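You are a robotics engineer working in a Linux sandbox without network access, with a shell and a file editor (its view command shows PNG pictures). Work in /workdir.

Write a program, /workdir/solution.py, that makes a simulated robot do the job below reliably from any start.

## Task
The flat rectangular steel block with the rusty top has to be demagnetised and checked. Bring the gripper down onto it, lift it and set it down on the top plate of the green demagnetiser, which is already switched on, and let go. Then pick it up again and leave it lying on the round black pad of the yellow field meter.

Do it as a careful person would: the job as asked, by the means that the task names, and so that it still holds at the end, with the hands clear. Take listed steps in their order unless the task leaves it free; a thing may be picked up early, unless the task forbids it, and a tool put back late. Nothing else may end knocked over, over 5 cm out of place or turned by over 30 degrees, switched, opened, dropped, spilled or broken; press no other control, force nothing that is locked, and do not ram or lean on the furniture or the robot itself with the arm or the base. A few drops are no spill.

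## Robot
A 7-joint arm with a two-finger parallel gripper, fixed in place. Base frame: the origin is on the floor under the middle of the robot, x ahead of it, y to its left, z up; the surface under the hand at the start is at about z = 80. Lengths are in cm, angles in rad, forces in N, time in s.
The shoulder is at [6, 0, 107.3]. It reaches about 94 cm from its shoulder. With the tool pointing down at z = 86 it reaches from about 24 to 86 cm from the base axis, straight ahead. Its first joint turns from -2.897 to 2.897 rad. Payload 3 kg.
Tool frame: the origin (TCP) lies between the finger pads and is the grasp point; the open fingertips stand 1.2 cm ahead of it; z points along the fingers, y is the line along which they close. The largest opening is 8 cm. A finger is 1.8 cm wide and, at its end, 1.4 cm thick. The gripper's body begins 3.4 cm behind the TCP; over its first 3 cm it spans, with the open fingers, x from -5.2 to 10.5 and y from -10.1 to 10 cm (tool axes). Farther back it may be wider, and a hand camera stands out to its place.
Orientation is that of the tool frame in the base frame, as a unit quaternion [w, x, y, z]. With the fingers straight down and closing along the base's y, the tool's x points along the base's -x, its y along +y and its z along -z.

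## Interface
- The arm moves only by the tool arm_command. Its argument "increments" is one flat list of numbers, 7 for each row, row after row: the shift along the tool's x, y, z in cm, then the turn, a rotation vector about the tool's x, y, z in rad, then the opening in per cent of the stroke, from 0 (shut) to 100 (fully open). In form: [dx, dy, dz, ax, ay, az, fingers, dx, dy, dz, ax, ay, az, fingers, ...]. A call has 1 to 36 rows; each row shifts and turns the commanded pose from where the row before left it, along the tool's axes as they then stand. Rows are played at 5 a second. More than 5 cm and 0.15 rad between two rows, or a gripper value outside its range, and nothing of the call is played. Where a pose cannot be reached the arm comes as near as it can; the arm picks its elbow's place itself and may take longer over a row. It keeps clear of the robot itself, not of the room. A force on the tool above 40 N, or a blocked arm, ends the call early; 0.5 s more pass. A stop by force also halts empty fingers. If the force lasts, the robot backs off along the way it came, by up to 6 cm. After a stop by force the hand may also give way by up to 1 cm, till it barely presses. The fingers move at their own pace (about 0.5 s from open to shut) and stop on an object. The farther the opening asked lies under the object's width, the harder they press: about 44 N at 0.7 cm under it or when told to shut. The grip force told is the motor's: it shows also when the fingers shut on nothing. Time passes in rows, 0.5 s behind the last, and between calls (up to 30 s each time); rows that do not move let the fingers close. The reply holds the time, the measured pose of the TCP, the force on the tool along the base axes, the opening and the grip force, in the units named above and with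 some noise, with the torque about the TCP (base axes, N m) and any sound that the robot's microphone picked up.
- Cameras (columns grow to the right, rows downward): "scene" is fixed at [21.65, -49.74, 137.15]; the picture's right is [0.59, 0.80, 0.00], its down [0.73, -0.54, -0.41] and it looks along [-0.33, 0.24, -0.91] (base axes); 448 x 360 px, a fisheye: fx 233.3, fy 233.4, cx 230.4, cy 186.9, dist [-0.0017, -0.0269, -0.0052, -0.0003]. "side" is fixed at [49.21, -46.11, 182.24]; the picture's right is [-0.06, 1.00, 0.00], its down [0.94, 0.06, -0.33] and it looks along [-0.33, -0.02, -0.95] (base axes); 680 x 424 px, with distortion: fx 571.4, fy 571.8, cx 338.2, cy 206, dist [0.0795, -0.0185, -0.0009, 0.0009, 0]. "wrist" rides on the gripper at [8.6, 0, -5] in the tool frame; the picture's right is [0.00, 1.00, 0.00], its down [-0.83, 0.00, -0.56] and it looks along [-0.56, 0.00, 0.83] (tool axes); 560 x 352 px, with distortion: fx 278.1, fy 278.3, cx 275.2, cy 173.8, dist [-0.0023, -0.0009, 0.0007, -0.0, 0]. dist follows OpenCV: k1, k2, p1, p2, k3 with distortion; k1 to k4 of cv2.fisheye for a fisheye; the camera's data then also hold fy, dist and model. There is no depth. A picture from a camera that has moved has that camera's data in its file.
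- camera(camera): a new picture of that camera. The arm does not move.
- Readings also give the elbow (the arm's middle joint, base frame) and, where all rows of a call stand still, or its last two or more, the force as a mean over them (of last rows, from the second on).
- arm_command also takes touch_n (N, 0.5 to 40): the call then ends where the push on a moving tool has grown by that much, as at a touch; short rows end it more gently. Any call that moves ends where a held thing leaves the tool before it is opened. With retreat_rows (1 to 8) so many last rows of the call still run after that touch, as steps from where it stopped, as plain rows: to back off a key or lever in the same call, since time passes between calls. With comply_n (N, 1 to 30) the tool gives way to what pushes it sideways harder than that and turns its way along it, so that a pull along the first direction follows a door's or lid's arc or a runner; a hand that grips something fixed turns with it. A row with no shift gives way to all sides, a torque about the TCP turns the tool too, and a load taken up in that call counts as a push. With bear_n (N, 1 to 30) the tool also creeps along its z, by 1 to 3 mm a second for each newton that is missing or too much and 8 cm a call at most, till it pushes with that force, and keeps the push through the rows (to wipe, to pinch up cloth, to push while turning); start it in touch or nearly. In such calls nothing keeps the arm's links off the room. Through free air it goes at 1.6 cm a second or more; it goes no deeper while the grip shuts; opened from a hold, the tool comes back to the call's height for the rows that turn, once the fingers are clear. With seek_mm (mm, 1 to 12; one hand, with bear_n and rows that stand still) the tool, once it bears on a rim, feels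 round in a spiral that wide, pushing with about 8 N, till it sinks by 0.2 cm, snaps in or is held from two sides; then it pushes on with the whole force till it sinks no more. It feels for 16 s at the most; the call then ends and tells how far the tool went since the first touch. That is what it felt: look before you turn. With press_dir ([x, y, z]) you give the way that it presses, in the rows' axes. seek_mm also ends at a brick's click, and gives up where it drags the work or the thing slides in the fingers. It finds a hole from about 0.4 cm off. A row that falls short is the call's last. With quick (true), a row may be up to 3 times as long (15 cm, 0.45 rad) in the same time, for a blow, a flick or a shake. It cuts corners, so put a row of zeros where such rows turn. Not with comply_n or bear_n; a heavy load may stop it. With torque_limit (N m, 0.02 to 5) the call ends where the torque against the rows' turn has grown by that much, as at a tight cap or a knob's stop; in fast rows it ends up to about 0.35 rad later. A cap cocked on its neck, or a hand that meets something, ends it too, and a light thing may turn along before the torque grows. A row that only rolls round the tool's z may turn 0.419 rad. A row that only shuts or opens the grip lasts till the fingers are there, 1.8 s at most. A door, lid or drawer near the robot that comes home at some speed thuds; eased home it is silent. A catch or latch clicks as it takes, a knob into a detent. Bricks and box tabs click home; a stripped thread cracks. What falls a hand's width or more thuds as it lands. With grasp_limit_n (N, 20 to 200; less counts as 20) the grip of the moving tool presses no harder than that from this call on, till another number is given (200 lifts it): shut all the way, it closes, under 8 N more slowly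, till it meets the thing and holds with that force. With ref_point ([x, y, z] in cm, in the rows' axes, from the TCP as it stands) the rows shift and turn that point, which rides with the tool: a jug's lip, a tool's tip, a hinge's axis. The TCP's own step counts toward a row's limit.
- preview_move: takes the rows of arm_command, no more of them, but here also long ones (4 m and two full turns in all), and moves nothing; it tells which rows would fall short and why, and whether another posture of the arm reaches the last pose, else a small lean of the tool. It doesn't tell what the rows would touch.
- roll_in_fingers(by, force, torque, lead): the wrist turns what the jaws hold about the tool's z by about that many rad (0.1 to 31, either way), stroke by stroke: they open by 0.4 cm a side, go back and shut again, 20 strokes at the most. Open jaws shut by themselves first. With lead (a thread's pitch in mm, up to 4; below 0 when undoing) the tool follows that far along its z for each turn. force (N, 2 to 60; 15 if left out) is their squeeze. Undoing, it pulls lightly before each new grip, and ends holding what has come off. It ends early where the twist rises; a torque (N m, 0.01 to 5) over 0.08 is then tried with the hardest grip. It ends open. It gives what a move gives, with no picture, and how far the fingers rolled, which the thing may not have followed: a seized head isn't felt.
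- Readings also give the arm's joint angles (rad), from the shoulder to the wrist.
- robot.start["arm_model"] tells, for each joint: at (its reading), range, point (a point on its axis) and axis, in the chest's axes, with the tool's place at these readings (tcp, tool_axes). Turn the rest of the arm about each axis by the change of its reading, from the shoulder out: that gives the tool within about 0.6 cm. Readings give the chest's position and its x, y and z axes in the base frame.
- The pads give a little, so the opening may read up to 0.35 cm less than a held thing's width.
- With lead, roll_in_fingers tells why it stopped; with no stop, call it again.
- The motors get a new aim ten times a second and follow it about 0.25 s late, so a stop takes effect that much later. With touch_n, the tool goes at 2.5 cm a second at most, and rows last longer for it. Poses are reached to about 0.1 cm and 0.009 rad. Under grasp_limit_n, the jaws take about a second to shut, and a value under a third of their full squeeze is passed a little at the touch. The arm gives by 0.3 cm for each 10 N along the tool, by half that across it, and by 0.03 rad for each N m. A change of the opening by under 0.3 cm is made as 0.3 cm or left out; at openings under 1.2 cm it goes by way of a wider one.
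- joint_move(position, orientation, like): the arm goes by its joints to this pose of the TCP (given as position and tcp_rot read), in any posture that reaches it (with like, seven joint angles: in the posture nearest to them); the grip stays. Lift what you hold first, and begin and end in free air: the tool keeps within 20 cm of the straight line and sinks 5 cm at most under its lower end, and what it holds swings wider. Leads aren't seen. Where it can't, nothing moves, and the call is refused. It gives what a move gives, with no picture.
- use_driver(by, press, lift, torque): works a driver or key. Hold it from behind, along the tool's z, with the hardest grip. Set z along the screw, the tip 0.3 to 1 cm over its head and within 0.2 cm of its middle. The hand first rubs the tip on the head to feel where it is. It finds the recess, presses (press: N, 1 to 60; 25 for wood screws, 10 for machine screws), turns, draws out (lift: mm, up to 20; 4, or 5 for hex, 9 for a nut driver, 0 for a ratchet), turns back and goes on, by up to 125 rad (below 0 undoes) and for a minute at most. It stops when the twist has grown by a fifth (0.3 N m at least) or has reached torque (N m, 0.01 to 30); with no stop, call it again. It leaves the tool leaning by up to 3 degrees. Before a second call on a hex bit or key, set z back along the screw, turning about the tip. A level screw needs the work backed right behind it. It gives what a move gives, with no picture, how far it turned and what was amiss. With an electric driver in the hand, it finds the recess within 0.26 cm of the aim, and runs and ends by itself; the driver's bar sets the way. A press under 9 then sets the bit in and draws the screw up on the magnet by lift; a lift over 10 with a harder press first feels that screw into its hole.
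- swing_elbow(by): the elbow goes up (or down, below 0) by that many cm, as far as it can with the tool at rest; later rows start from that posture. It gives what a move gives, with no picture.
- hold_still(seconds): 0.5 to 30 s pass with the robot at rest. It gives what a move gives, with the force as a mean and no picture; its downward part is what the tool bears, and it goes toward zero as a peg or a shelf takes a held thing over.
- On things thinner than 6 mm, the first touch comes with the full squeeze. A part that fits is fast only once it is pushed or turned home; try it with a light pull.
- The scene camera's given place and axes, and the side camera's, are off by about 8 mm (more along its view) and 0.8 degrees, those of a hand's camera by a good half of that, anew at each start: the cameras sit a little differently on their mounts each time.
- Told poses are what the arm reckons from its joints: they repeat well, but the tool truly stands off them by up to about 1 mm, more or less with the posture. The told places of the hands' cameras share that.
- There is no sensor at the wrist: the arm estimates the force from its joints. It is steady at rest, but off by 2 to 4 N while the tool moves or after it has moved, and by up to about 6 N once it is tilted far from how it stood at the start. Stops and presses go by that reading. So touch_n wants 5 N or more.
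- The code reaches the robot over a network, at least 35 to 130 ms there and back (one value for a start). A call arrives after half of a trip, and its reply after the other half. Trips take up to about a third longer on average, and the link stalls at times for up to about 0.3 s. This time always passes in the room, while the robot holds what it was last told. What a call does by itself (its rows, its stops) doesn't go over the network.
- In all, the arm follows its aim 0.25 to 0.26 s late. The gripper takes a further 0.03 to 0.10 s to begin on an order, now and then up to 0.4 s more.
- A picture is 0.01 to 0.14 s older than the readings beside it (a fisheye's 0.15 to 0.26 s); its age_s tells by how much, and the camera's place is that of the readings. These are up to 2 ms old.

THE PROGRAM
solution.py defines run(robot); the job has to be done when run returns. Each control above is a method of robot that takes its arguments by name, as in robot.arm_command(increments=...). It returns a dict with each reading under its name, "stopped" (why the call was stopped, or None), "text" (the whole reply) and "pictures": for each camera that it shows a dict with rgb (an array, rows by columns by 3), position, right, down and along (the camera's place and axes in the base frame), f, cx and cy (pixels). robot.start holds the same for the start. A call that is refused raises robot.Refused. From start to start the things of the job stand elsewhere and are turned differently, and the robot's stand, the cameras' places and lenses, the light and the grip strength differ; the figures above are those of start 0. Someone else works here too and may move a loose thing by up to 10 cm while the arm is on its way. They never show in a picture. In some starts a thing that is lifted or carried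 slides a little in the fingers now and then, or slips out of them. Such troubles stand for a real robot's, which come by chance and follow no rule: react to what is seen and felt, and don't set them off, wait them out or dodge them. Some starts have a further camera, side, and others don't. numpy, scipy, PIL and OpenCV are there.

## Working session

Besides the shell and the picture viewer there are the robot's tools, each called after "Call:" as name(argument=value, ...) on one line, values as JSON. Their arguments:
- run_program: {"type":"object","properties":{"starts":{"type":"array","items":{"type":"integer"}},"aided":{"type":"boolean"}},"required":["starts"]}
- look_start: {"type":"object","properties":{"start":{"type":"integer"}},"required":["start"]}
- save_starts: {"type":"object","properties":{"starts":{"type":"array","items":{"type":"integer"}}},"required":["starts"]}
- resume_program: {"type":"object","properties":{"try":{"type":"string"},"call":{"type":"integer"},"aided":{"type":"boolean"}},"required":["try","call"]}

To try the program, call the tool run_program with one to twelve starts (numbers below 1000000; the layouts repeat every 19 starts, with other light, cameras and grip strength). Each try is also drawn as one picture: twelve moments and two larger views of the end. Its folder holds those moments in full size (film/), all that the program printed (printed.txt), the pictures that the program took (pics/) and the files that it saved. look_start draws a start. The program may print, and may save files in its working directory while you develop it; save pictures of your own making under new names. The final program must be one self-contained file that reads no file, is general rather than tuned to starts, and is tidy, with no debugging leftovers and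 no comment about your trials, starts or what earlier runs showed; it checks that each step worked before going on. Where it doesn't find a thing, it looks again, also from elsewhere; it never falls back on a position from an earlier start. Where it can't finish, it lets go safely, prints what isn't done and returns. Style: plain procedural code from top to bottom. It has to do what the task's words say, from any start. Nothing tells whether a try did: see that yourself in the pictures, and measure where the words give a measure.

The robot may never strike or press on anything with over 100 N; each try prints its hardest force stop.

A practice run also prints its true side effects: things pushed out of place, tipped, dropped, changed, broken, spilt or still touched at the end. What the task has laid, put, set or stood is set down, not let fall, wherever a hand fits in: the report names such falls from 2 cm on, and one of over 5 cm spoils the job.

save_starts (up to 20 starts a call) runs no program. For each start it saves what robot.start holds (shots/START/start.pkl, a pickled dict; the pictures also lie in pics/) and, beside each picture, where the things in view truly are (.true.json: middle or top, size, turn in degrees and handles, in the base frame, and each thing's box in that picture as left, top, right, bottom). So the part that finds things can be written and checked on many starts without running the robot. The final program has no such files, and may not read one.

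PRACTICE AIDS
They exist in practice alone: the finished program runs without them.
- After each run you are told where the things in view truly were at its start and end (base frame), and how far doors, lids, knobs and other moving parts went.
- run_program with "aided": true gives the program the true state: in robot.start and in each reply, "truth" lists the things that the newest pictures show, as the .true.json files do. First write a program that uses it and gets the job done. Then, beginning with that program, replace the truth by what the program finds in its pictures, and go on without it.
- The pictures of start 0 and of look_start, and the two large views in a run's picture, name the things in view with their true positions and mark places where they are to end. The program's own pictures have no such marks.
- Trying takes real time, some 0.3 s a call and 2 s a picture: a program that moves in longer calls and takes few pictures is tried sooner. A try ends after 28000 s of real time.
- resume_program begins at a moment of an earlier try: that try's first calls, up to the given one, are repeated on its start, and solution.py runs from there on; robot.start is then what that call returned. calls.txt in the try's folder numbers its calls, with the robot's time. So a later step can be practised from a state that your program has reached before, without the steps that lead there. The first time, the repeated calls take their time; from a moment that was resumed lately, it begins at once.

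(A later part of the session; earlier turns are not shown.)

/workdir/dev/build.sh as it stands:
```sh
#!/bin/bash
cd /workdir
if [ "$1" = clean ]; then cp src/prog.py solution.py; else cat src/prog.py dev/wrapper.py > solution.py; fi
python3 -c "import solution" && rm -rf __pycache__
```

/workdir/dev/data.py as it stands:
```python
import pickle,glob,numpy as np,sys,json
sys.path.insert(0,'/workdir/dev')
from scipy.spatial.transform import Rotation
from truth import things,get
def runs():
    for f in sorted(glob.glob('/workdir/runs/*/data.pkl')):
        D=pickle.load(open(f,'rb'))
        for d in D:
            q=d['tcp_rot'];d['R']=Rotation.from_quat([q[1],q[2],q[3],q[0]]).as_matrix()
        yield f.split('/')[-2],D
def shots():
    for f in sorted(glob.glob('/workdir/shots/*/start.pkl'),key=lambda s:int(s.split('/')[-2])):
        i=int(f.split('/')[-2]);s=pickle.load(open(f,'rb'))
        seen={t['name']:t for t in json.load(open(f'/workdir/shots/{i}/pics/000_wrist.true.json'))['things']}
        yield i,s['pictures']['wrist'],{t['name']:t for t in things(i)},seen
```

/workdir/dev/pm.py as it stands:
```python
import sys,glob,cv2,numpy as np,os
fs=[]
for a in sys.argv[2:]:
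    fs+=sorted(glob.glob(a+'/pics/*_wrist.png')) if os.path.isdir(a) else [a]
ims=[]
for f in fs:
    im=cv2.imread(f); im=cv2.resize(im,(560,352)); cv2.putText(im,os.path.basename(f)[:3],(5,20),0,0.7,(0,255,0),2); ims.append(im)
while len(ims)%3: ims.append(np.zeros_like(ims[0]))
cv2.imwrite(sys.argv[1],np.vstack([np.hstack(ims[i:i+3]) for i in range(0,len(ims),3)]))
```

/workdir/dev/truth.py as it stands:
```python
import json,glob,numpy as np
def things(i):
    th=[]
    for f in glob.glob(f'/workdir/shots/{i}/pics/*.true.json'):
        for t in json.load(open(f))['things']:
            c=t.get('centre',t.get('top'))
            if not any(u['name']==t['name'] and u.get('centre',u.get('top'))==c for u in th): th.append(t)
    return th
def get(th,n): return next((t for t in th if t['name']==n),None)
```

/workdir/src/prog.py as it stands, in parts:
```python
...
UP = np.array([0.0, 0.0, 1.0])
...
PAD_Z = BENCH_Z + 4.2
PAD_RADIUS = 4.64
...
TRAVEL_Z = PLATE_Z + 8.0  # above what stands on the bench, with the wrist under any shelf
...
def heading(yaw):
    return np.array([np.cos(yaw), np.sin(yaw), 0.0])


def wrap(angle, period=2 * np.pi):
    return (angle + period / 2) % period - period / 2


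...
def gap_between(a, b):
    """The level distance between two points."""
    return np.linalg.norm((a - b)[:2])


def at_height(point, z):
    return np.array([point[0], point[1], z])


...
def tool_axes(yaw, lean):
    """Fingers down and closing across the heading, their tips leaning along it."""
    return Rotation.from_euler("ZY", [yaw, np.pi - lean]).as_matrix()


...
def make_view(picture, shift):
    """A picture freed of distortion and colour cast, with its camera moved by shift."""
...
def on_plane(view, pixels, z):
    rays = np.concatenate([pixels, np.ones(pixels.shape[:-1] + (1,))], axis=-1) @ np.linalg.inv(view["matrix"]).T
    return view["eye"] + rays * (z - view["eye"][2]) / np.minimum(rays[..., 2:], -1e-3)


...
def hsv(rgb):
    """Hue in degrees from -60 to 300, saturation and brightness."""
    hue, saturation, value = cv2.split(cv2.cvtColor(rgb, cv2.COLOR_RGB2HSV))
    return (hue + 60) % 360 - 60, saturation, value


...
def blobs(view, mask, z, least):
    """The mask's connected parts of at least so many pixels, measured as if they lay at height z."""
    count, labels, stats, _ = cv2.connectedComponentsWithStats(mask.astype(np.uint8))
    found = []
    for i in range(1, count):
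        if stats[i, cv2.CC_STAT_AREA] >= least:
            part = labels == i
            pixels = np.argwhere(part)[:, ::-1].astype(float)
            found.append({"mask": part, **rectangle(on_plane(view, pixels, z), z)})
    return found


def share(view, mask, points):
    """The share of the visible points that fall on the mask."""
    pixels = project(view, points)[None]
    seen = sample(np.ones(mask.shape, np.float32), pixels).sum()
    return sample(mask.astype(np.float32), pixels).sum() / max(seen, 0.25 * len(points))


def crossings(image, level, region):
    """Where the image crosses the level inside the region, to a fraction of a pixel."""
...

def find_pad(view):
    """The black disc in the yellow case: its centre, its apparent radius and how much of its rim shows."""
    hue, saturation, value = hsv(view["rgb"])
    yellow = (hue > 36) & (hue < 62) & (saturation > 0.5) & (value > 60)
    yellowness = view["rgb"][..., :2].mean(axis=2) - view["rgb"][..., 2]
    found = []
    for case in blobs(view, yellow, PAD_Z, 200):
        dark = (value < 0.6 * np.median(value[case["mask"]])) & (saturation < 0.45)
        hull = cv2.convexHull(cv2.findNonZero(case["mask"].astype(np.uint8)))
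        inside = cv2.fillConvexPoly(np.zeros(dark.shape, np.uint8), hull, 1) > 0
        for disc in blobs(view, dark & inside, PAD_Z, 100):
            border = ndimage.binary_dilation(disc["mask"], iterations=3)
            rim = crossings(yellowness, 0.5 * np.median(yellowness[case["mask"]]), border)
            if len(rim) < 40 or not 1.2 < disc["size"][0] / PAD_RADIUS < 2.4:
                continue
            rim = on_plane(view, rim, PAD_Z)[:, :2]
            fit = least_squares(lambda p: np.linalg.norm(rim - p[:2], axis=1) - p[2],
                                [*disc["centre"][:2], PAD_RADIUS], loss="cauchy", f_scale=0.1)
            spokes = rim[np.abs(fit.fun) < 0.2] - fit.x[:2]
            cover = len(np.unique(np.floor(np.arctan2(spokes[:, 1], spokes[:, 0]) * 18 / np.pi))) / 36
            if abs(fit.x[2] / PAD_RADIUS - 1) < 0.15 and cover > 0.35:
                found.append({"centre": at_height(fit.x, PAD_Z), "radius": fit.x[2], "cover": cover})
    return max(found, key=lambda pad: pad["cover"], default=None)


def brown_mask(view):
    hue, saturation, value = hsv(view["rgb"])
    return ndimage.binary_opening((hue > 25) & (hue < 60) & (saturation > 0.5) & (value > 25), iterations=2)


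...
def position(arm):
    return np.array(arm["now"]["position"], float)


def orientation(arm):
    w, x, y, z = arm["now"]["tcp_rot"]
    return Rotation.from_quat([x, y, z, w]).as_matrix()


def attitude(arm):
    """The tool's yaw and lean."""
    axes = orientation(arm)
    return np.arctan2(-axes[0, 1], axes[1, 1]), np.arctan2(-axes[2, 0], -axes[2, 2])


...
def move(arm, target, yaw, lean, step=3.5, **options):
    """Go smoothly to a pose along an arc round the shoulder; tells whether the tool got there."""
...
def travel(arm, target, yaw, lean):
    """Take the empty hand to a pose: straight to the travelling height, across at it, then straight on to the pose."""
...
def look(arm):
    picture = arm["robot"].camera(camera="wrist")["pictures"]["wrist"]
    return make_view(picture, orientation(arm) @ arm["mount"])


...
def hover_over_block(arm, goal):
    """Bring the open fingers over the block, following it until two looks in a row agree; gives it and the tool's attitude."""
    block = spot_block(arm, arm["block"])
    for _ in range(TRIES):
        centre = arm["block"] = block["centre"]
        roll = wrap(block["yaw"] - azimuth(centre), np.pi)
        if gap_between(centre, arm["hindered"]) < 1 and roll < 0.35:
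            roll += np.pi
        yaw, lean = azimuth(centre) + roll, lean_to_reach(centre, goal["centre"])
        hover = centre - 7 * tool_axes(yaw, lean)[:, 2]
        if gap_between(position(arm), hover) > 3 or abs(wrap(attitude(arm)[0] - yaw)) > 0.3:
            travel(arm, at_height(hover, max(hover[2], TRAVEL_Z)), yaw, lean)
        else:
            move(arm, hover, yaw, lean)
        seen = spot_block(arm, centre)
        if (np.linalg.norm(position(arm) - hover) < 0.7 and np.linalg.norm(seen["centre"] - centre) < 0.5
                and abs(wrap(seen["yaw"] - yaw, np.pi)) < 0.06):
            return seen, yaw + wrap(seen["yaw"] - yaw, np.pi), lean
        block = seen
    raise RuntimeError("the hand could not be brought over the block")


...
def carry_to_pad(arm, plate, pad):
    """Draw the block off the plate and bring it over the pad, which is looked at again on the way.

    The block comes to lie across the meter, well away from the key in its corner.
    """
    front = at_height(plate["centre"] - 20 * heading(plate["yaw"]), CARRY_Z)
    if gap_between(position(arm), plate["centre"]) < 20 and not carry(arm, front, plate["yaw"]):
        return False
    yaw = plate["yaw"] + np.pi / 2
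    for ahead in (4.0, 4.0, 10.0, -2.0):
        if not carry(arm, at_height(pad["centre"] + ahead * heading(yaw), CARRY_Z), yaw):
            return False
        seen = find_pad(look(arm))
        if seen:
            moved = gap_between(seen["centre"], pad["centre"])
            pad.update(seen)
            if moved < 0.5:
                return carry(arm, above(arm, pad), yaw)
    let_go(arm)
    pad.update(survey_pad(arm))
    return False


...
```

```bash
cd /workdir && sed -n 1,135p runs/007_start127/log.txt | cut -c1-190
```

```text
  1 t3 survey_pad/search/travel/move [13.28, 31.18, 111.98] F[0.0, 2.0, -0.0] gap 7.99/0  
  2 pic survey_pad/search/look
      find_pad -> None
  3 t6 survey_pad/search/travel/move [-2.57, 30.83, 111.93] F[2.0, 3.0, 1.0] gap 7.99/0  
  4 pic survey_pad/search/look
      find_pad -> None
  5 t9 survey_pad/search/travel/move [27.26, 23.79, 112.08] F[-1.0, 3.0, 1.0] gap 7.99/0  
  6 pic survey_pad/search/look
      find_pad -> {'centre': [46.77, 22.85, 84.2], 'cover': 1.0}
  7 t12 survey_pad/travel/shift/move [27.28, 23.81, 96.52] F[-2.0, 1.0, 1.0] gap 7.99/0  
  8 t14 survey_pad/travel/move [46.76, 22.96, 96.38] F[0.0, 0.0, 0.0] gap 7.99/0  
  9 pic survey_pad/look
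      find_pad -> {'centre': [46.9, 22.88, 84.2], 'cover': 1.0}
 10 t17 survey_pad/travel/move [46.86, 22.8, 96.58] F[0.0, 2.0, 0.0] gap 7.99/0  
 11 pic survey_pad/look
      find_pad -> {'centre': [46.61, 23.34, 84.2], 'cover': 1.0}
 12 t22 survey_pad/travel/move [46.64, 23.4, 96.5] F[-1.0, 1.0, -0.0] gap 7.99/0  
 13 pic survey_pad/look
      find_pad -> {'centre': [47.46, 22.8, 84.2], 'cover': 1.0}
      survey_pad -> {'centre': [47.26, 23.42, 84.2]}
 14 t24 survey_plate/search/travel/move [33.82, 15.75, 96.44] F[1.0, 1.0, 1.0] gap 7.99/0  
 15 t27 survey_plate/search/travel/move [33.87, 15.86, 112.01] F[-1.0, 1.0, -0.0] gap 7.99/0  
 16 pic survey_plate/search/look
      find_plate -> {'centre': [66.51, 56.53, 88.5], 'yaw': 0.81}
 17 t29 survey_plate/travel/shift/move [33.88, 15.91, 96.47] F[1.0, -0.0, 2.0] gap 7.99/0  
 18 t33 survey_plate/travel/move [60.31, 49.99, 96.68] F[-1.0, -2.0, -0.0] gap 7.99/0  
 19 pic survey_plate/look
      find_plate -> {'centre': [66.6, 56.75, 88.5], 'yaw': 0.78}
 20 t37 search/travel/move [33.75, 15.73, 96.3] F[2.0, 2.0, 1.0] gap 7.99/0  
 21 t39 search/travel/move [33.88, 15.81, 111.95] F[-1.0, 1.0, 0.0] gap 7.99/0  
 22 pic search/look
      find_block -> {'centre': [27.52, 43.64, 81.75], 'yaw': 2.14, 'score': 0.79, 'shown': 1.0} up [0.0, 0.0, 1.0]
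 23 pic pick_up/hover_over_block/spot_block/look
      find_block -> {'centre': [27.53, 43.65, 81.75], 'yaw': 2.14, 'score': 0.78, 'shown': 1.0} up [0.0, 0.0, 1.0]
 24 t45 hover_over_block/travel/shift/move [33.91, 15.75, 96.49] F[0.0, 0.0, 1.0] gap 7.99/0  
 25 t49 pick_up/hover_over_block/travel/move [28.32, 42.47, 96.56] F[0.0, 1.0, -0.0] gap 7.99/0  
 26 pic pick_up/hover_over_block/spot_block/look
      find_block -> {'centre': [27.46, 43.62, 81.75], 'yaw': 2.13, 'score': 0.81, 'shown': 1.0} up [0.0, 0.0, 1.0]
 27 t52 pick_up/hover_over_block/move [28.11, 42.53, 88.57] F[-0.0, 1.0, -1.0] gap 7.99/0  
 28 pic pick_up/hover_over_block/spot_block/look
      find_block -> {'centre': [32.27, 39.73, 81.75], 'yaw': 2.19, 'score': 0.51, 'shown': 0.74} up [0.0, 0.0, 1.0]
 29 t54 hover_over_block/travel/shift/move [28.16, 42.44, 96.58] F[0.0, 0.0, -0.0] gap 7.99/0  
 30 t56 pick_up/hover_over_block/travel/move [33.05, 38.72, 96.48] F[-2.0, 2.0, 1.0] gap 7.99/0  
 31 pic pick_up/hover_over_block/spot_block/look
      find_block -> {'centre': [33.22, 38.9, 81.75], 'yaw': 2.19, 'score': 0.63, 'shown': 0.77} up [0.0, 0.0, 1.0]
 32 t59 pick_up/hover_over_block/move [33.92, 37.8, 88.56] F[0.0, 2.0, 1.0] gap 7.99/0  
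 33 pic pick_up/hover_over_block/spot_block/look
      find_block -> {'centre': [33.26, 38.96, 81.75], 'yaw': 2.18, 'score': 0.81, 'shown': 1.0} up [0.0, 0.0, 1.0]
 34 t64 pick_up/move [33.37, 38.93, 82.13] F[-1.0, 0.0, 1.0] gap 7.99/0  
 35 t65 pick_up/set_fingers [33.32, 38.9, 82.13] F[-0.0, 0.0, 0.0] gap 5.99/41  
 36 pic pick_up/block_in_hand/look
      block_in_hand -> {'centre': [33.31, 38.96, 81.26], 'yaw': 2.18, 'score': 0.61, 'shown': 1.0} up [-0.1, -0.0, 0.99]
 37 t69 pick_up/carry/move [33.34, 38.92, 93.52] F[0.0, -0.0, -17.0] gap 5.99/41  
      pick_up -> True
 38 t73 carry_to_plate/carry/move [52.52, 42.71, 93.34] F[1.0, 1.0, -16.0] gap 5.99/41  
 39 pic carry_to_plate/above/block_in_hand/look
      block_in_hand -> {'centre': [52.57, 42.72, 92.89], 'yaw': 0.78, 'score': 0.63, 'shown': 0.87} up [-0.0, -0.0, 1.0]
 40 t77 carry_to_plate/carry/move [66.51, 56.63, 93.45] F[1.0, 2.0, -17.0] gap 5.99/41  
 41 pic carry_to_plate/look
      plate_in_place -> True
      carry_to_plate -> True
 42 t81 lower/shift/move [66.59, 56.59, 90.68] F[0.0, 1.0, -15.0] gap 5.99/40 stopped in row 16: the force on the tool changed by as much as was ask 
      lower -> True
 43 t83 set_down/release/set_fingers [66.54, 56.58, 90.54] F[2.0, -0.0, 2.0] gap 7.99/0  
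 44 t85 set_down/rise/shift/move [66.54, 56.61, 96.44] F[-1.0, -1.0, 1.0] gap 7.99/0  
 45 pic set_down/spot_block/look
      find_block -> {'centre': [66.59, 56.64, 90.25], 'yaw': 0.78, 'score': 0.78, 'shown': 1.0} up [0.0, 0.0, 1.0]
      set_down -> True
 46 pic pick_up/hover_over_block/spot_block/look
      find_block -> {'centre': [66.58, 56.64, 90.25], 'yaw': 0.78, 'score': 0.78, 'shown': 1.0} up [0.0, 0.0, 1.0]
 47 t88 pick_up/hover_over_block/move [65.71, 55.66, 97.15] F[-0.0, 0.0, -0.0] gap 7.99/0  
 48 pic pick_up/hover_over_block/spot_block/look
      find_block -> {'centre': [66.58, 56.64, 90.25], 'yaw': 0.78, 'score': 0.79, 'shown': 1.0} up [0.0, 0.0, 1.0]
 49 t92 pick_up/move [66.51, 56.67, 90.56] F[-1.0, 0.0, 1.0] gap 7.99/0  
 50 t94 pick_up/set_fingers [66.51, 56.67, 90.58] F[1.0, -0.0, 1.0] gap 5.99/41  
 51 pic pick_up/block_in_hand/look
      block_in_hand -> {'centre': [66.55, 56.69, 90.23], 'yaw': 0.78, 'score': 0.65, 'shown': 0.87} up [0.0, 0.0, 1.0]
 52 t97 pick_up/carry/move [66.53, 56.6, 93.47] F[-0.0, 0.0, -15.0] gap 5.99/41  
      pick_up -> True
 53 t100 carry_to_pad/carry/move [52.41, 42.67, 93.46] F[-1.0, 0.0, -16.0] gap 5.99/41  
 54 t103 carry_to_pad/carry/move [44.46, 26.19, 93.41] F[1.0, 1.0, -16.0] gap 5.99/41  
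 55 pic carry_to_pad/look
      find_pad -> None
 56 t106 carry_to_pad/carry/move [44.36, 26.3, 93.48] F[-0.0, 0.0, -15.0] gap 5.99/41  
 57 pic carry_to_pad/look
      find_pad -> None
 58 t108 carry_to_pad/carry/move [40.26, 30.5, 93.5] F[0.0, 0.0, -17.0] gap 5.99/41  
 59 pic carry_to_pad/look
      find_pad -> None
 60 t110 carry_to_pad/carry/move [48.69, 22.05, 93.48] F[-0.0, 2.0, -15.0] gap 5.99/41  
 61 pic carry_to_pad/look
      find_pad -> None
 62 t112 carry_to_pad/let_go/move [48.68, 22.06, 93.49] F[-0.0, 2.0, -15.0] gap 5.99/41  
 63 t117 carry_to_pad/let_go/move [66.6, 56.59, 93.71] F[0.0, 0.0, -17.0] gap 5.99/41  
 64 t119 carry_to_pad/let_go/move [66.51, 56.74, 92.53] F[2.0, 1.0, -14.0] gap 5.99/41  
 65 t122 lower/shift/move [66.49, 56.68, 90.54] F[2.0, 0.0, -13.0] gap 5.99/41 stopped in row 14: the force on the tool changed by as much as was ask 
      lower -> False
 66 t125 carry_to_pad/let_go/release/set_fingers [66.5, 56.66, 90.47] F[0.0, 1.0, 2.0] gap 7.99/0  
 67 t127 let_go/rise/shift/move [66.53, 56.63, 96.48] F[0.0, 0.0, -1.0] gap 7.99/0  
 68 t132 survey_pad/search/travel/move [29.15, 22.04, 96.36] F[-0.0, 2.0, 0.0] gap 7.99/0  
 69 t134 survey_pad/search/travel/move [29.46, 21.87, 112.04] F[0.0, 1.0, -0.0] gap 7.99/0  
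 70 pic carry_to_pad/survey_pad/search/look
      find_pad -> {'centre': [47.17, 23.42, 84.2], 'cover': 1.0}
 71 t136 survey_pad/travel/shift/move [29.45, 21.91, 96.52] F[1.0, 1.0, 1.0] gap 7.99/0  
 72 t139 survey_pad/travel/move [47.16, 23.37, 96.52] F[-0.0, 0.0, 1.0] gap 7.99/0  
 73 pic carry_to_pad/survey_pad/look
      find_pad -> {'centre': [47.28, 23.45, 84.2], 'cover': 1.0}
 74 t142 survey_pad/travel/move [47.3, 23.52, 96.44] F[0.0, 0.0, 0.0] gap 7.99/0  
 75 pic carry_to_pad/survey_pad/look
      find_pad -> {'centre': [47.26, 23.43, 84.2], 'cover': 1.0}
 76 t146 survey_pad/travel/move [47.26, 23.33, 96.45] F[-0.0, 0.0, 0.0] gap 7.99/0  
 77 pic carry_to_pad/survey_pad/look
      find_pad -> {'centre': [47.28, 23.4, 84.2], 'cover': 1.0}
      survey_pad -> {'centre': [47.28, 23.42, 84.2]}
      carry_to_pad -> False
 78 pic pick_up/hover_over_block/spot_block/look
      find_block -> None
 79 t150 hover_over_block/spot_block/travel/move [62.12, 52.61, 96.56] F[1.0, -0.0, 3.0] gap 7.99/0  
 80 pic pick_up/hover_over_block/spot_block/look
      find_block -> {'centre': [66.49, 56.61, 90.25], 'yaw': 0.77, 'score': 0.8, 'shown': 1.0} up [0.0, 0.0, 1.0]
 81 t153 pick_up/hover_over_block/travel/move [65.62, 55.66, 97.17] F[-1.0, 0.0, -1.0] gap 7.99/0  
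 82 pic pick_up/hover_over_block/spot_block/look
      find_block -> {'centre': [66.51, 56.63, 90.25], 'yaw': 0.77, 'score': 0.79, 'shown': 1.0} up [0.0, 0.0, 1.0]
 83 t157 pick_up/move [66.46, 56.71, 90.61] F[0.0, -1.0, -0.0] gap 7.99/0  
 84 t159 pick_up/set_fingers [66.47, 56.69, 90.61] F[-2.0, -1.0, 1.0] gap 5.99/41  
 85 pic pick_up/block_in_hand/look
      block_in_hand -> {'centre': [66.51, 56.69, 90.25], 'yaw': 0.77, 'score': 0.65, 'shown': 0.87} up [0.0, 0.0, 1.0]
 86 t162 pick_up/carry/move [66.5, 56.71, 93.54] F[1.0, 0.0, -16.0] gap 5.99/41  
      pick_up -> True
 87 t165 carry_to_pad/carry/move [52.41, 42.56, 93.45] F[0.0, 0.0, -17.0] gap 5.99/41  
 88 t169 carry_to_pad/carry/move [44.37, 26.26, 93.49] F[-1.0, 1.0, -16.0] gap 5.99/41  
 89 pic carry_to_pad/look
      find_pad -> None
 90 t171 carry_to_pad/carry/move [44.51, 26.29, 93.5] F[-1.0, 0.0, -16.0] gap 5.99/40  
 91 pic carry_to_pad/look
```

```bash
cd /workdir && ls runs/007_start127/pics | head -30 | tr '\n' ' '; P=runs/007_start127/pics; python3 dev/pm.py dev/a.png $P/028_wrist.png $P/031_wrist.png $P/036_wrist.png $P/055_wrist.png $P/059_wrist.png $P/061_wrist.png
```

```text
000_scene.json 000_scene.png 000_side.json 000_side.png 000_wrist.json 000_wrist.png 002_wrist.json 002_wrist.png 005_wrist.json 005_wrist.png 007_wrist.json 007_wrist.png 011_wrist.json 011_wrist.png 014_wrist.json 014_wrist.png 016_wrist.json 016_wrist.png 020_wrist.json 020_wrist.png 024_wrist.json 024_wrist.png 028_wrist.json 028_wrist.png 029_wrist.json 029_wrist.png 033_wrist.json 033_wrist.png 036_wrist.json 036_wrist.png [ WARN:0@0.018] global loadsave.cpp:275 findDecoder imread_('runs/007_start127/pics/031_wrist.png'): can't open/read file: check file path/integrity
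Traceback (most recent call last):
  File "/workdir/dev/pm.py", line 7, in <module>
    im=cv2.imread(f); im=cv2.resize(im,(560,352)); cv2.putText(im,os.path.basename(f)[:3],(5,20),0,0.7,(0,255,0),2); ims.append(im)
                         ~~~~~~~~~~^^^^^^^^^^^^^^
cv2.error: OpenCV(4.12.0) /io/opencv/modules/imgproc/src/resize.cpp:4208: error: (-215:Assertion failed) !ssize.empty() in function 'resize'
```

View /workdir/dev/a.png

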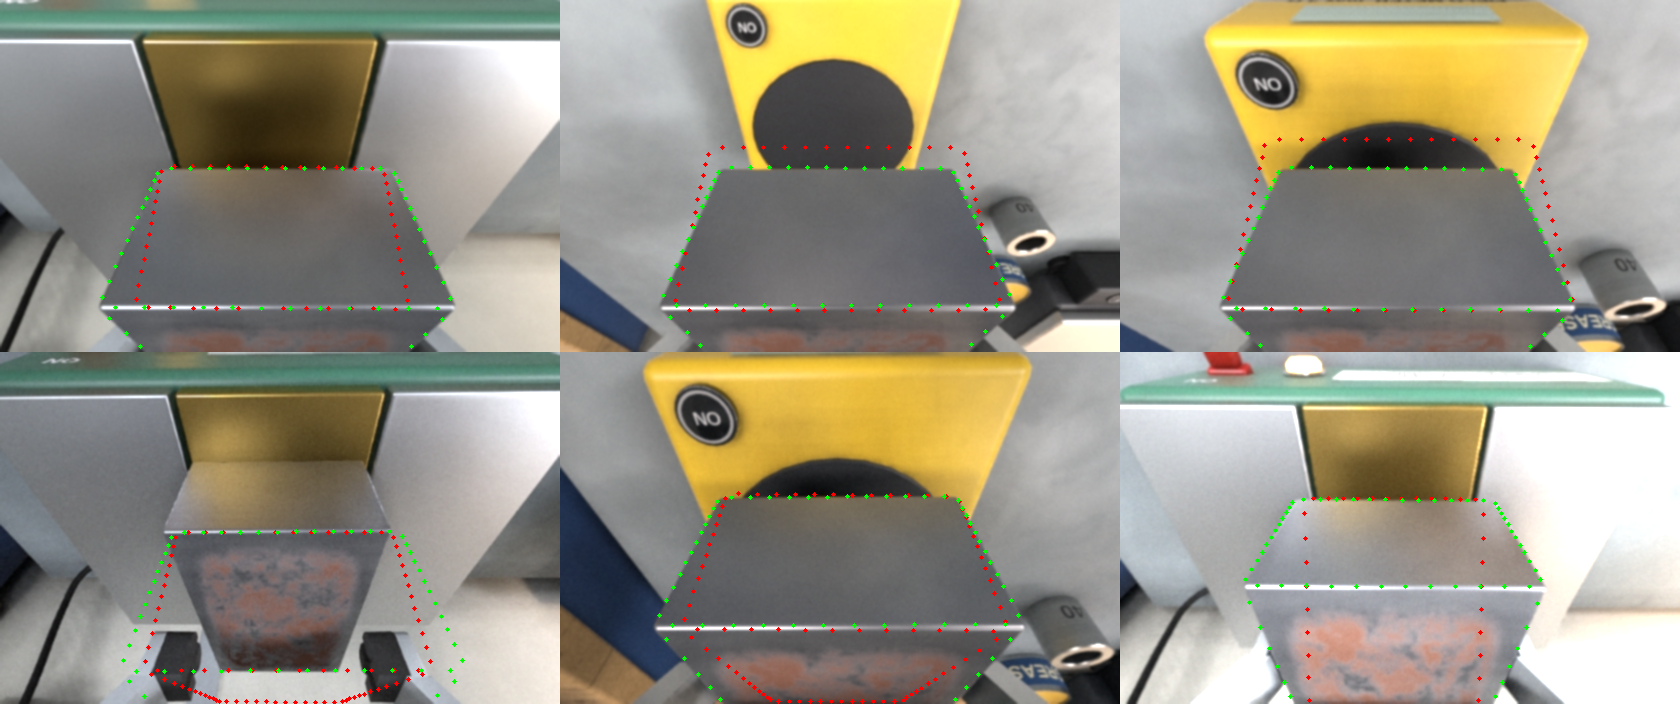

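```bash
cd /workdir && cat > dev/rm.py <<'E'
"""python3 dev/rm.py run_dir n1 n2 ... -> dev/a.png (call numbers of log.txt)"""
import sys,pickle,cv2,numpy as np
ims=[];rec=None
for a in sys.argv[1:]:
    if not a.isdigit(): rec=pickle.load(open(a+'/rec.pkl','rb'))[1];continue
    im=np.ascontiguousarray(rec[int(a)-1][2]['pictures']['wrist']['rgb'][...,::-1]);im=cv2.resize(im,(560,352));cv2.putText(im,a,(5,20),0,0.7,(0,255,0),2);ims.append(im)
while len(ims)%3: ims.append(ims[0]*0)
cv2.imwrite('/workdir/dev/a.png',np.vstack([np.hstack(ims[i:i+3]) for i in range(0,len(ims),3)]))
E
python3 dev/rm.py runs/007_start127 28 31 36 55 59 61; grep -h -A1 "carry_to_pad/look" runs/007_start1{14,26,20}/log.txt | grep find_pad
```

```text
      find_pad -> None
      find_pad -> None
      find_pad -> None
      find_pad -> {'centre': [6.92, -45.02, 84.2], 'cover': 0.36}
      find_pad -> None
      find_pad -> None
      find_pad -> None
      find_pad -> {'centre': [41.45, -0.03, 84.2], 'cover': 0.39}
      find_pad -> None
      find_pad -> None
      find_pad -> {'centre': [36.55, -4.89, 84.2], 'cover': 0.39}
```

View /workdir/dev/a.png

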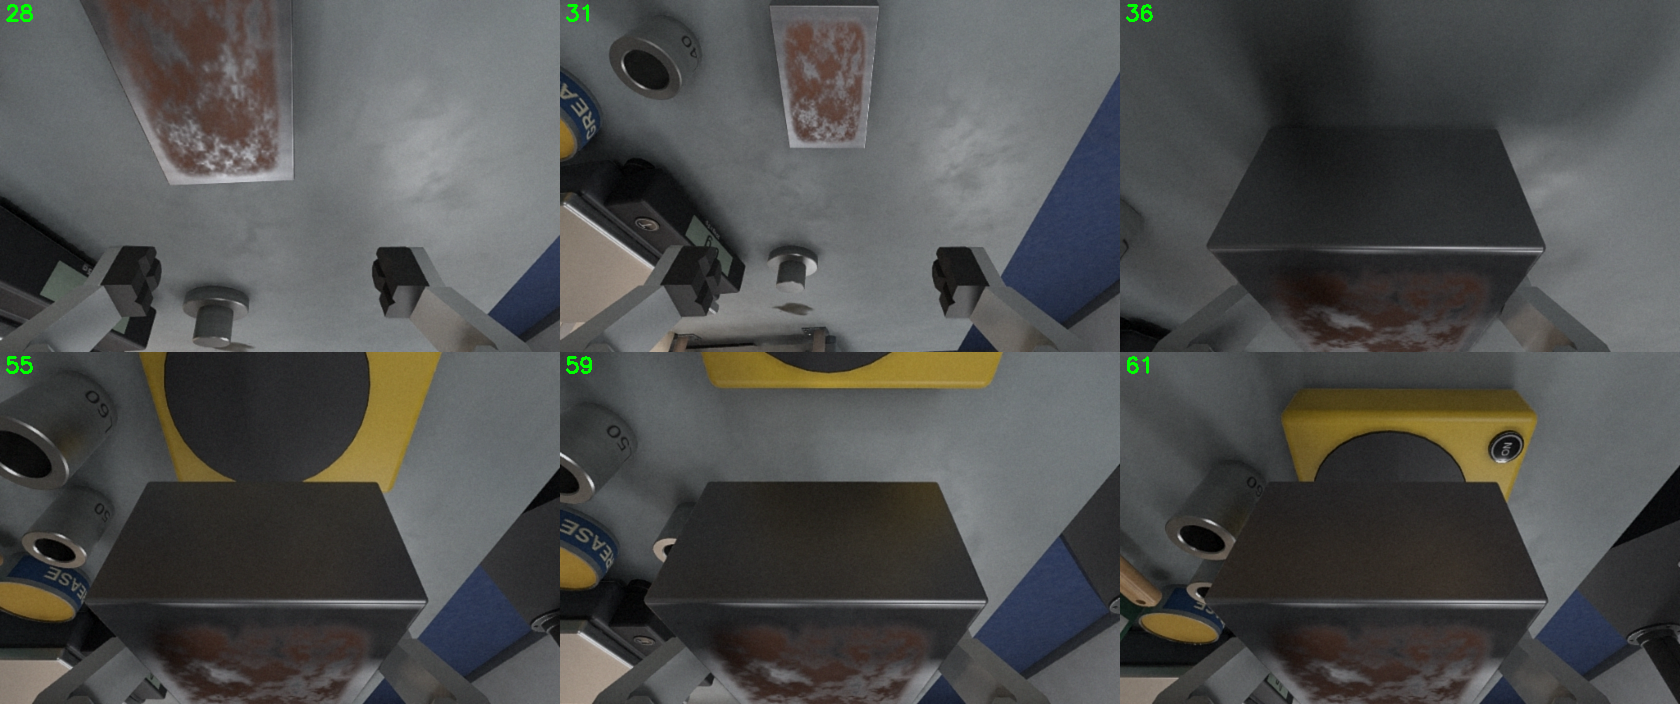

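```bash
cd /workdir/src && python3 - <<'E'
s=open('prog.py').read()
old=s[s.index("    found = []\n    for case in blobs(view, yellow"):s.index("            if len(rim) < 40")]
new='''    pieces = blobs(view, yellow, PAD_Z, 200)
    found = []
    for piece in pieces:
        case = np.any([other["mask"] for other in pieces if gap_between(other["centre"], piece["centre"]) < 12], axis=0)
        dark = (value < 0.6 * np.median(value[case])) & (saturation < 0.45)
        hull = cv2.convexHull(cv2.findNonZero(case.astype(np.uint8)))
        inside = cv2.fillConvexPoly(np.zeros(dark.shape, np.uint8), hull, 1) > 0
        for disc in blobs(view, dark & inside, PAD_Z, 100):
            border = ndimage.binary_dilation(disc["mask"], iterations=3)
            rim = crossings(yellowness, 0.5 * np.median(yellowness[case]), border)
'''
s=s.replace(old,new)
s=s.replace("for ahead in (4.0, 4.0, 10.0, -2.0):","for ahead in (2.0, 2.0, 8.0, -4.0):")
s=s.replace("""        hover = centre - 7 * tool_axes(yaw, lean)[:, 2]
        if gap_between(position(arm), hover) > 3 or abs(wrap(attitude(arm)[0] - yaw)) > 0.3:
            travel(arm, at_height(hover, max(hover[2], TRAVEL_Z)), yaw, lean)
""","""        back = -tool_axes(yaw, lean)[:, 2]
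        hover = centre + 7 * back
        if gap_between(position(arm), hover) > 3 or abs(wrap(attitude(arm)[0] - yaw)) > 0.3:
            travel(arm, hover + max(TRAVEL_Z - hover[2], 0) * back, yaw, lean)
""")
open('prog.py','w').write(s)
E
cd /workdir && cat > dev/rp.py <<'E'
import sys,pickle,glob,re,numpy as np
sys.path.insert(0,'/workdir/src')
from prog import *
def load(run):
    """views by call number, with the mount found as the program does"""
    start,rec=pickle.load(open(run+'/rec.pkl','rb'));log=open(run+'/log.txt').read().split('\n')
    tags={int(l.split()[0]):l.split()[2] for l in log if re.match(r'\s*\d+ pic',l)}
    now=start;out={};cal=[]
    for i,(name,k,r) in enumerate(rec,1):
        if name!='camera': now=r
        else: out[i]=dict(tag=tags[i],pic=r['pictures']['wrist'],arm={'now':now})
    A=[];b=[]
    for d in [d for d in out.values() if d['tag'].endswith('survey_pad/look')][:3]:
        v=make_view(d['pic'],0);p=find_pad(v);b.append(v['eye']+(p['centre']-v['eye'])*PAD_RADIUS/p['radius']-PAD_Z*UP);A.append(np.hstack([np.eye(3)[:,:2],-orientation(d['arm'])]))
    m=np.linalg.lstsq(np.vstack(A),np.concatenate(b),rcond=None)[0][2:]
    for d in out.values(): d['view']=lambda d=d: make_view(d['pic'],orientation(d['arm'])@m)
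    return out
E
python3 - <<'E'
import sys;sys.path.insert(0,'/workdir/dev')
from rp import *
for run in sorted(glob.glob('/workdir/runs/007_*')):
    for i,d in list((i,d) for i,d in load(run).items() if d['tag']=='carry_to_pad/look')[:4]:
        p=find_pad(d['view']());print(run[-3:],i,p and (p['centre'].round(2),round(p['cover'],2)))
E
dev/build.sh
```

```text
114 46 None
114 48 None
114 50 None
114 52 (array([  6.92, -45.02,  84.2 ]), 0.36)
120 51 None
120 53 None
120 55 (array([36.55, -4.89, 84.2 ]), 0.39)
126 46 (array([4.142e+01, 2.000e-02, 8.420e+01]), 0.56)
126 48 (array([4.144e+01, 1.000e-02, 8.420e+01]), 0.5)
126 50 None
126 52 (array([ 4.145e+01, -3.000e-02,  8.420e+01]), 0.39)
127 55 (array([47.29, 23.48, 84.2 ]), 0.56)
127 57 (array([47.27, 23.49, 84.2 ]), 0.61)
127 59 None
127 61 None
```

```bash
cd /workdir && python3 dev/rm.py runs/007_start114 46 50 52 runs/007_start120 51 53 55
```

```text
(no output)
```

View /workdir/dev/a.png

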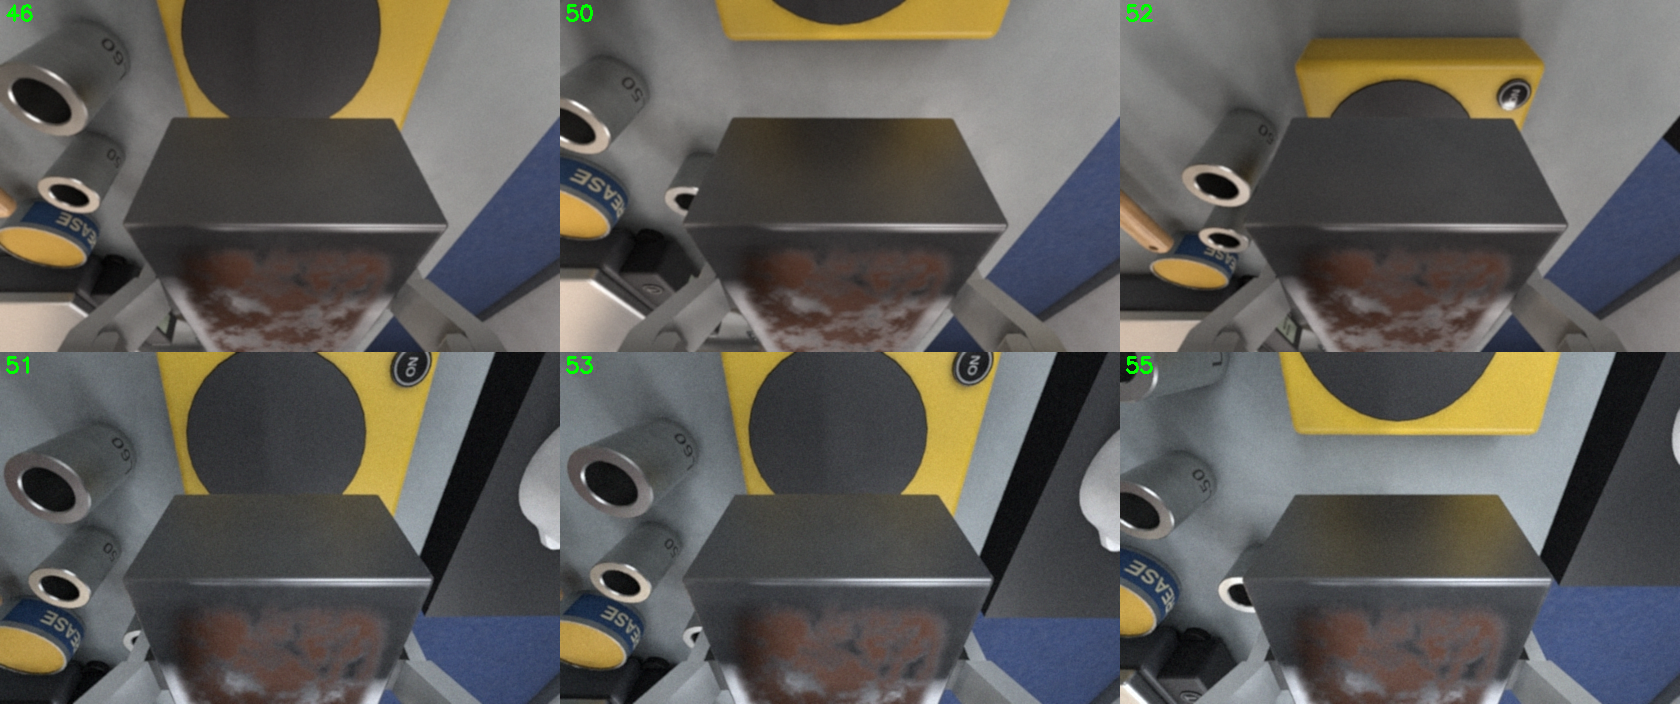

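```bash
cd /workdir && python3 - <<'E'
import sys;sys.path.insert(0,'/workdir/dev')
from rp import *
for run,i in (('114',46),('120',51)):
    view=load('/workdir/runs/007_start'+run)[i]['view']()
    hue, saturation, value = hsv(view["rgb"])
    yellow = (hue > 36) & (hue < 62) & (saturation > 0.5) & (value > 60)
    pieces = blobs(view, yellow, PAD_Z, 200)
    print([(p['centre'].round(1),p['size'].round(1),p['mask'].sum()) for p in pieces])
    case=pieces[0]['mask']|pieces[1]['mask'];print(np.median(value[case]),value[60,280],np.median(saturation[case]),np.median(hue[case]))
E
```

```text
[(array([  7.5, -49.3,  84.2]), array([5.8, 1.9]), np.int64(2106)), (array([  7.8, -39.3,  84.2]), array([6.5, 3.9]), np.int64(6678)), (array([ 24.7, -67.5,  84.2]), array([6.6, 6.4]), np.int64(2037))]
179.26169 55.749756 0.61861646 44.034836
[(array([40.1, -5.8, 84.2]), array([7. , 3.4]), np.int64(3909)), (array([32.1, -5. , 84.2]), array([8.3, 5.2]), np.int64(8298)), (array([58.9, 14.1, 84.2]), array([7., 5.]), np.int64(2082))]
198.73308 61.60766 0.643821 44.366302
```

```bash
cd /workdir/src && python3 - <<'E'
s=open('prog.py').read()
old=s[s.index("def find_pad(view):"):s.index("def brown_mask")]
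new='''def rim_cover(rim, centre, radius, leeway):
    """The share of a circle that the rim points run along."""
    spokes = rim - centre
    spokes = spokes[np.abs(np.linalg.norm(spokes, axis=1) - radius) < leeway]
    return len(np.unique(np.floor(np.arctan2(spokes[:, 1], spokes[:, 0]) * 18 / np.pi))) / 36


def find_pad(view):
    """The black disc in the yellow case: its centre, its apparent radius and how much of its rim shows."""
    hue, saturation, value = hsv(view["rgb"])
    yellow = (hue > 36) & (hue < 62) & (saturation > 0.5) & (value > 60)
    if yellow.sum() < 200:
        return None
    dark = (value < 0.6 * np.median(value[yellow])) & (saturation < 0.45)
    yellowness = view["rgb"][..., :2].mean(axis=2) - view["rgb"][..., 2]
    border = ndimage.binary_dilation(yellow, iterations=3) & ndimage.binary_dilation(dark, iterations=4)
    rim = on_plane(view, crossings(yellowness, 0.5 * np.median(yellowness[yellow]), border), PAD_Z)[:, :2]
    if len(rim) < 40:
        return None
    # Every pair of rim points proposes the centre of a circle of the pad's size through both.
    a, b = rim[np.random.default_rng(0).integers(len(rim), size=(2, 1000))]
    half = np.linalg.norm(b - a, axis=1, keepdims=True) / 2 + 1e-6
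    normals = (b - a)[:, ::-1] * [1, -1] / (2 * half)
    guesses = (a + b) / 2 + normals * np.sqrt(np.maximum(PAD_RADIUS ** 2 - half ** 2, 0))
    guess = max(guesses, key=lambda centre: rim_cover(rim, centre, PAD_RADIUS, 0.3))
    rim = rim[np.abs(np.linalg.norm(rim - guess, axis=1) - PAD_RADIUS) < 0.7]
    x, y, radius = least_squares(lambda p: np.linalg.norm(rim - p[:2], axis=1) - p[2], [*guess, PAD_RADIUS],
                                 loss="cauchy", f_scale=0.1).x
    centre, cover = np.array([x, y, PAD_Z]), rim_cover(rim, [x, y], radius, 0.2)
    ring = np.array([heading(turn) for turn in np.linspace(0, 2 * np.pi, 60)])
    if (abs(radius / PAD_RADIUS - 1) < 0.15 and cover > 0.35 and share(view, yellow, centre + 0.8 * radius * ring) < 0.1
            and share(view, yellow, centre + 1.1 * radius * ring) > 0.3):
        return {"centre": centre, "radius": radius, "cover": cover}
    return None


'''
s=s.replace(old,new)
open('prog.py','w').write(s)
E
cd /workdir && cat > dev/t_pad2.py <<'E'
import sys;sys.path.insert(0,'/workdir/dev')
from rp import *
from data import runs,shots
import collections,time
CAL=pickle.load(open('/workdir/dev/cal.pkl','rb'))
for run in sorted(glob.glob('/workdir/runs/007_*')):
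    for i,d in list((i,d) for i,d in load(run).items() if d['tag']=='carry_to_pad/look')[:4]:
        t0=time.time();p=find_pad(d['view']());print(run[-3:],i,p and (p['centre'].round(2).tolist(),round(p['cover'],2)),round(time.time()-t0,2))
E=collections.defaultdict(list)
for name,D in runs():
    t=[d['truth']['field meter pad']['top'] for d in D if d['tag']=='cal'][0]
    for d in D:
        p=find_pad(make_view(d['pic'],d['R']@CAL[name]))
        E[d['tag']].append(p and '%.1f/%.2f'%(np.linalg.norm(p['centre']-t),p['cover']))
for k,e in E.items(): print(k,len(e),' '.join(x for x in e if x))
for i,pic,T,seen in shots():
    p=find_pad(make_view(pic,0));print(i,None if p is None else '%.1f/%.2f'%(np.linalg.norm(p['centre']-T['field meter pad']['top']),p['cover']),end='; ')
E
python3 dev/t_pad2.py
```

```text
114 46 ([6.83, -44.93, 84.2], 0.44) 0.08
114 48 ([6.83, -44.93, 84.2], 0.44) 0.08
114 50 None 0.08
114 52 ([6.75, -44.95, 84.2], 0.36) 0.08
120 51 ([36.58, -4.93, 84.2], 0.61) 0.09
120 53 ([36.59, -4.92, 84.2], 0.61) 0.09
120 55 ([36.55, -4.88, 84.2], 0.39) 0.08
126 46 ([41.42, 0.01, 84.2], 0.5) 0.09
126 48 ([41.44, 0.0, 84.2], 0.47) 0.09
126 50 None 0.08
126 52 None 0.09
127 55 ([47.3, 23.47, 84.2], 0.56) 0.08
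127 57 ([47.29, 23.48, 84.2], 0.61) 0.08
127 59 None 0.07
127 61 ([47.33, 23.44, 84.2], 0.42) 0.08
ring 20 0.0/0.86 0.1/1.00 0.1/0.83 0.0/1.00 0.2/1.00 0.2/1.00 0.1/1.00 0.8/0.39 0.4/1.00 0.2/0.67 0.1/1.00 0.4/1.00 0.3/1.00 0.2/1.00 0.4/1.00 0.3/1.00
cal 30 0.1/1.00 0.1/1.00 0.1/1.00 0.1/1.00 0.1/1.00 0.0/1.00 0.0/1.00 0.0/1.00 0.0/1.00 0.0/1.00 0.1/1.00 0.1/1.00 0.1/1.00 0.1/1.00 0.1/1.00 0.0/1.00 0.0/1.00 0.0/1.00 0.1/1.00 0.1/1.00 0.1/1.00 0.0/1.00 0.0/1.00 0.0/1.00 0.0/1.00 0.0/1.00 0.0/1.00 0.1/1.00 0.1/1.00 0.1/1.00
plate 10 
high 11 0.4/0.86
hover 28 
around 24 
held 21 0.5/0.44
heldlow 19 
placed 19 0.4/0.47 0.2/0.56 1.3/0.36 0.1/0.42
heldpad 9 0.1/0.67 0.1/0.50 0.1/0.61 0.2/0.50 0.1/0.67 0.1/0.58 0.2/0.50 0.0/0.61
lost 5 
0 0.3/1.00; 1 0.2/1.00; 2 0.7/1.00; 3 0.6/1.00; 4 0.4/0.78; 5 None; 6 None; 7 0.6/1.00; 8 0.8/1.00; 9 0.6/1.00; 10 1.2/0.94; 11 0.1/1.00; 12 0.9/0.67; 13 0.6/0.97; 14 0.2/0.39; 15 0.6/0.97; 16 0.5/1.00; 17 1.0/1.00; 18 0.7/0.97; 38 None; 39 None; 40 0.9/1.00; 41 0.4/1.00; 42 0.1/1.00; 43 0.9/0.83; 44 0.3/0.61; 45 0.7/0.67; 46 1.2/0.78; 47 0.7/0.39; 48 0.2/1.00; 49 0.6/0.67; 50 0.4/0.86; 51 0.6/1.00; 52 0.5/1.00; 53 1.1/0.61; 54 0.2/1.00; 55 0.8/0.97; 56 0.4/1.00; 
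```

```bash
cd /workdir && dev/build.sh && cat > dev/sum.sh <<'E'
#!/bin/bash
# short digest of the dev logs of a batch
for d in /workdir/runs/$1_start*; do echo "== $(basename $d)"; grep -n "stopped\|-> False\|None" $d/log.txt | grep -v "lower/shift/move.*force on the tool changed" | cut -c1-170 | head -${2:-8}; done
E
chmod +x dev/sum.sh
```

```text
(no output)
```

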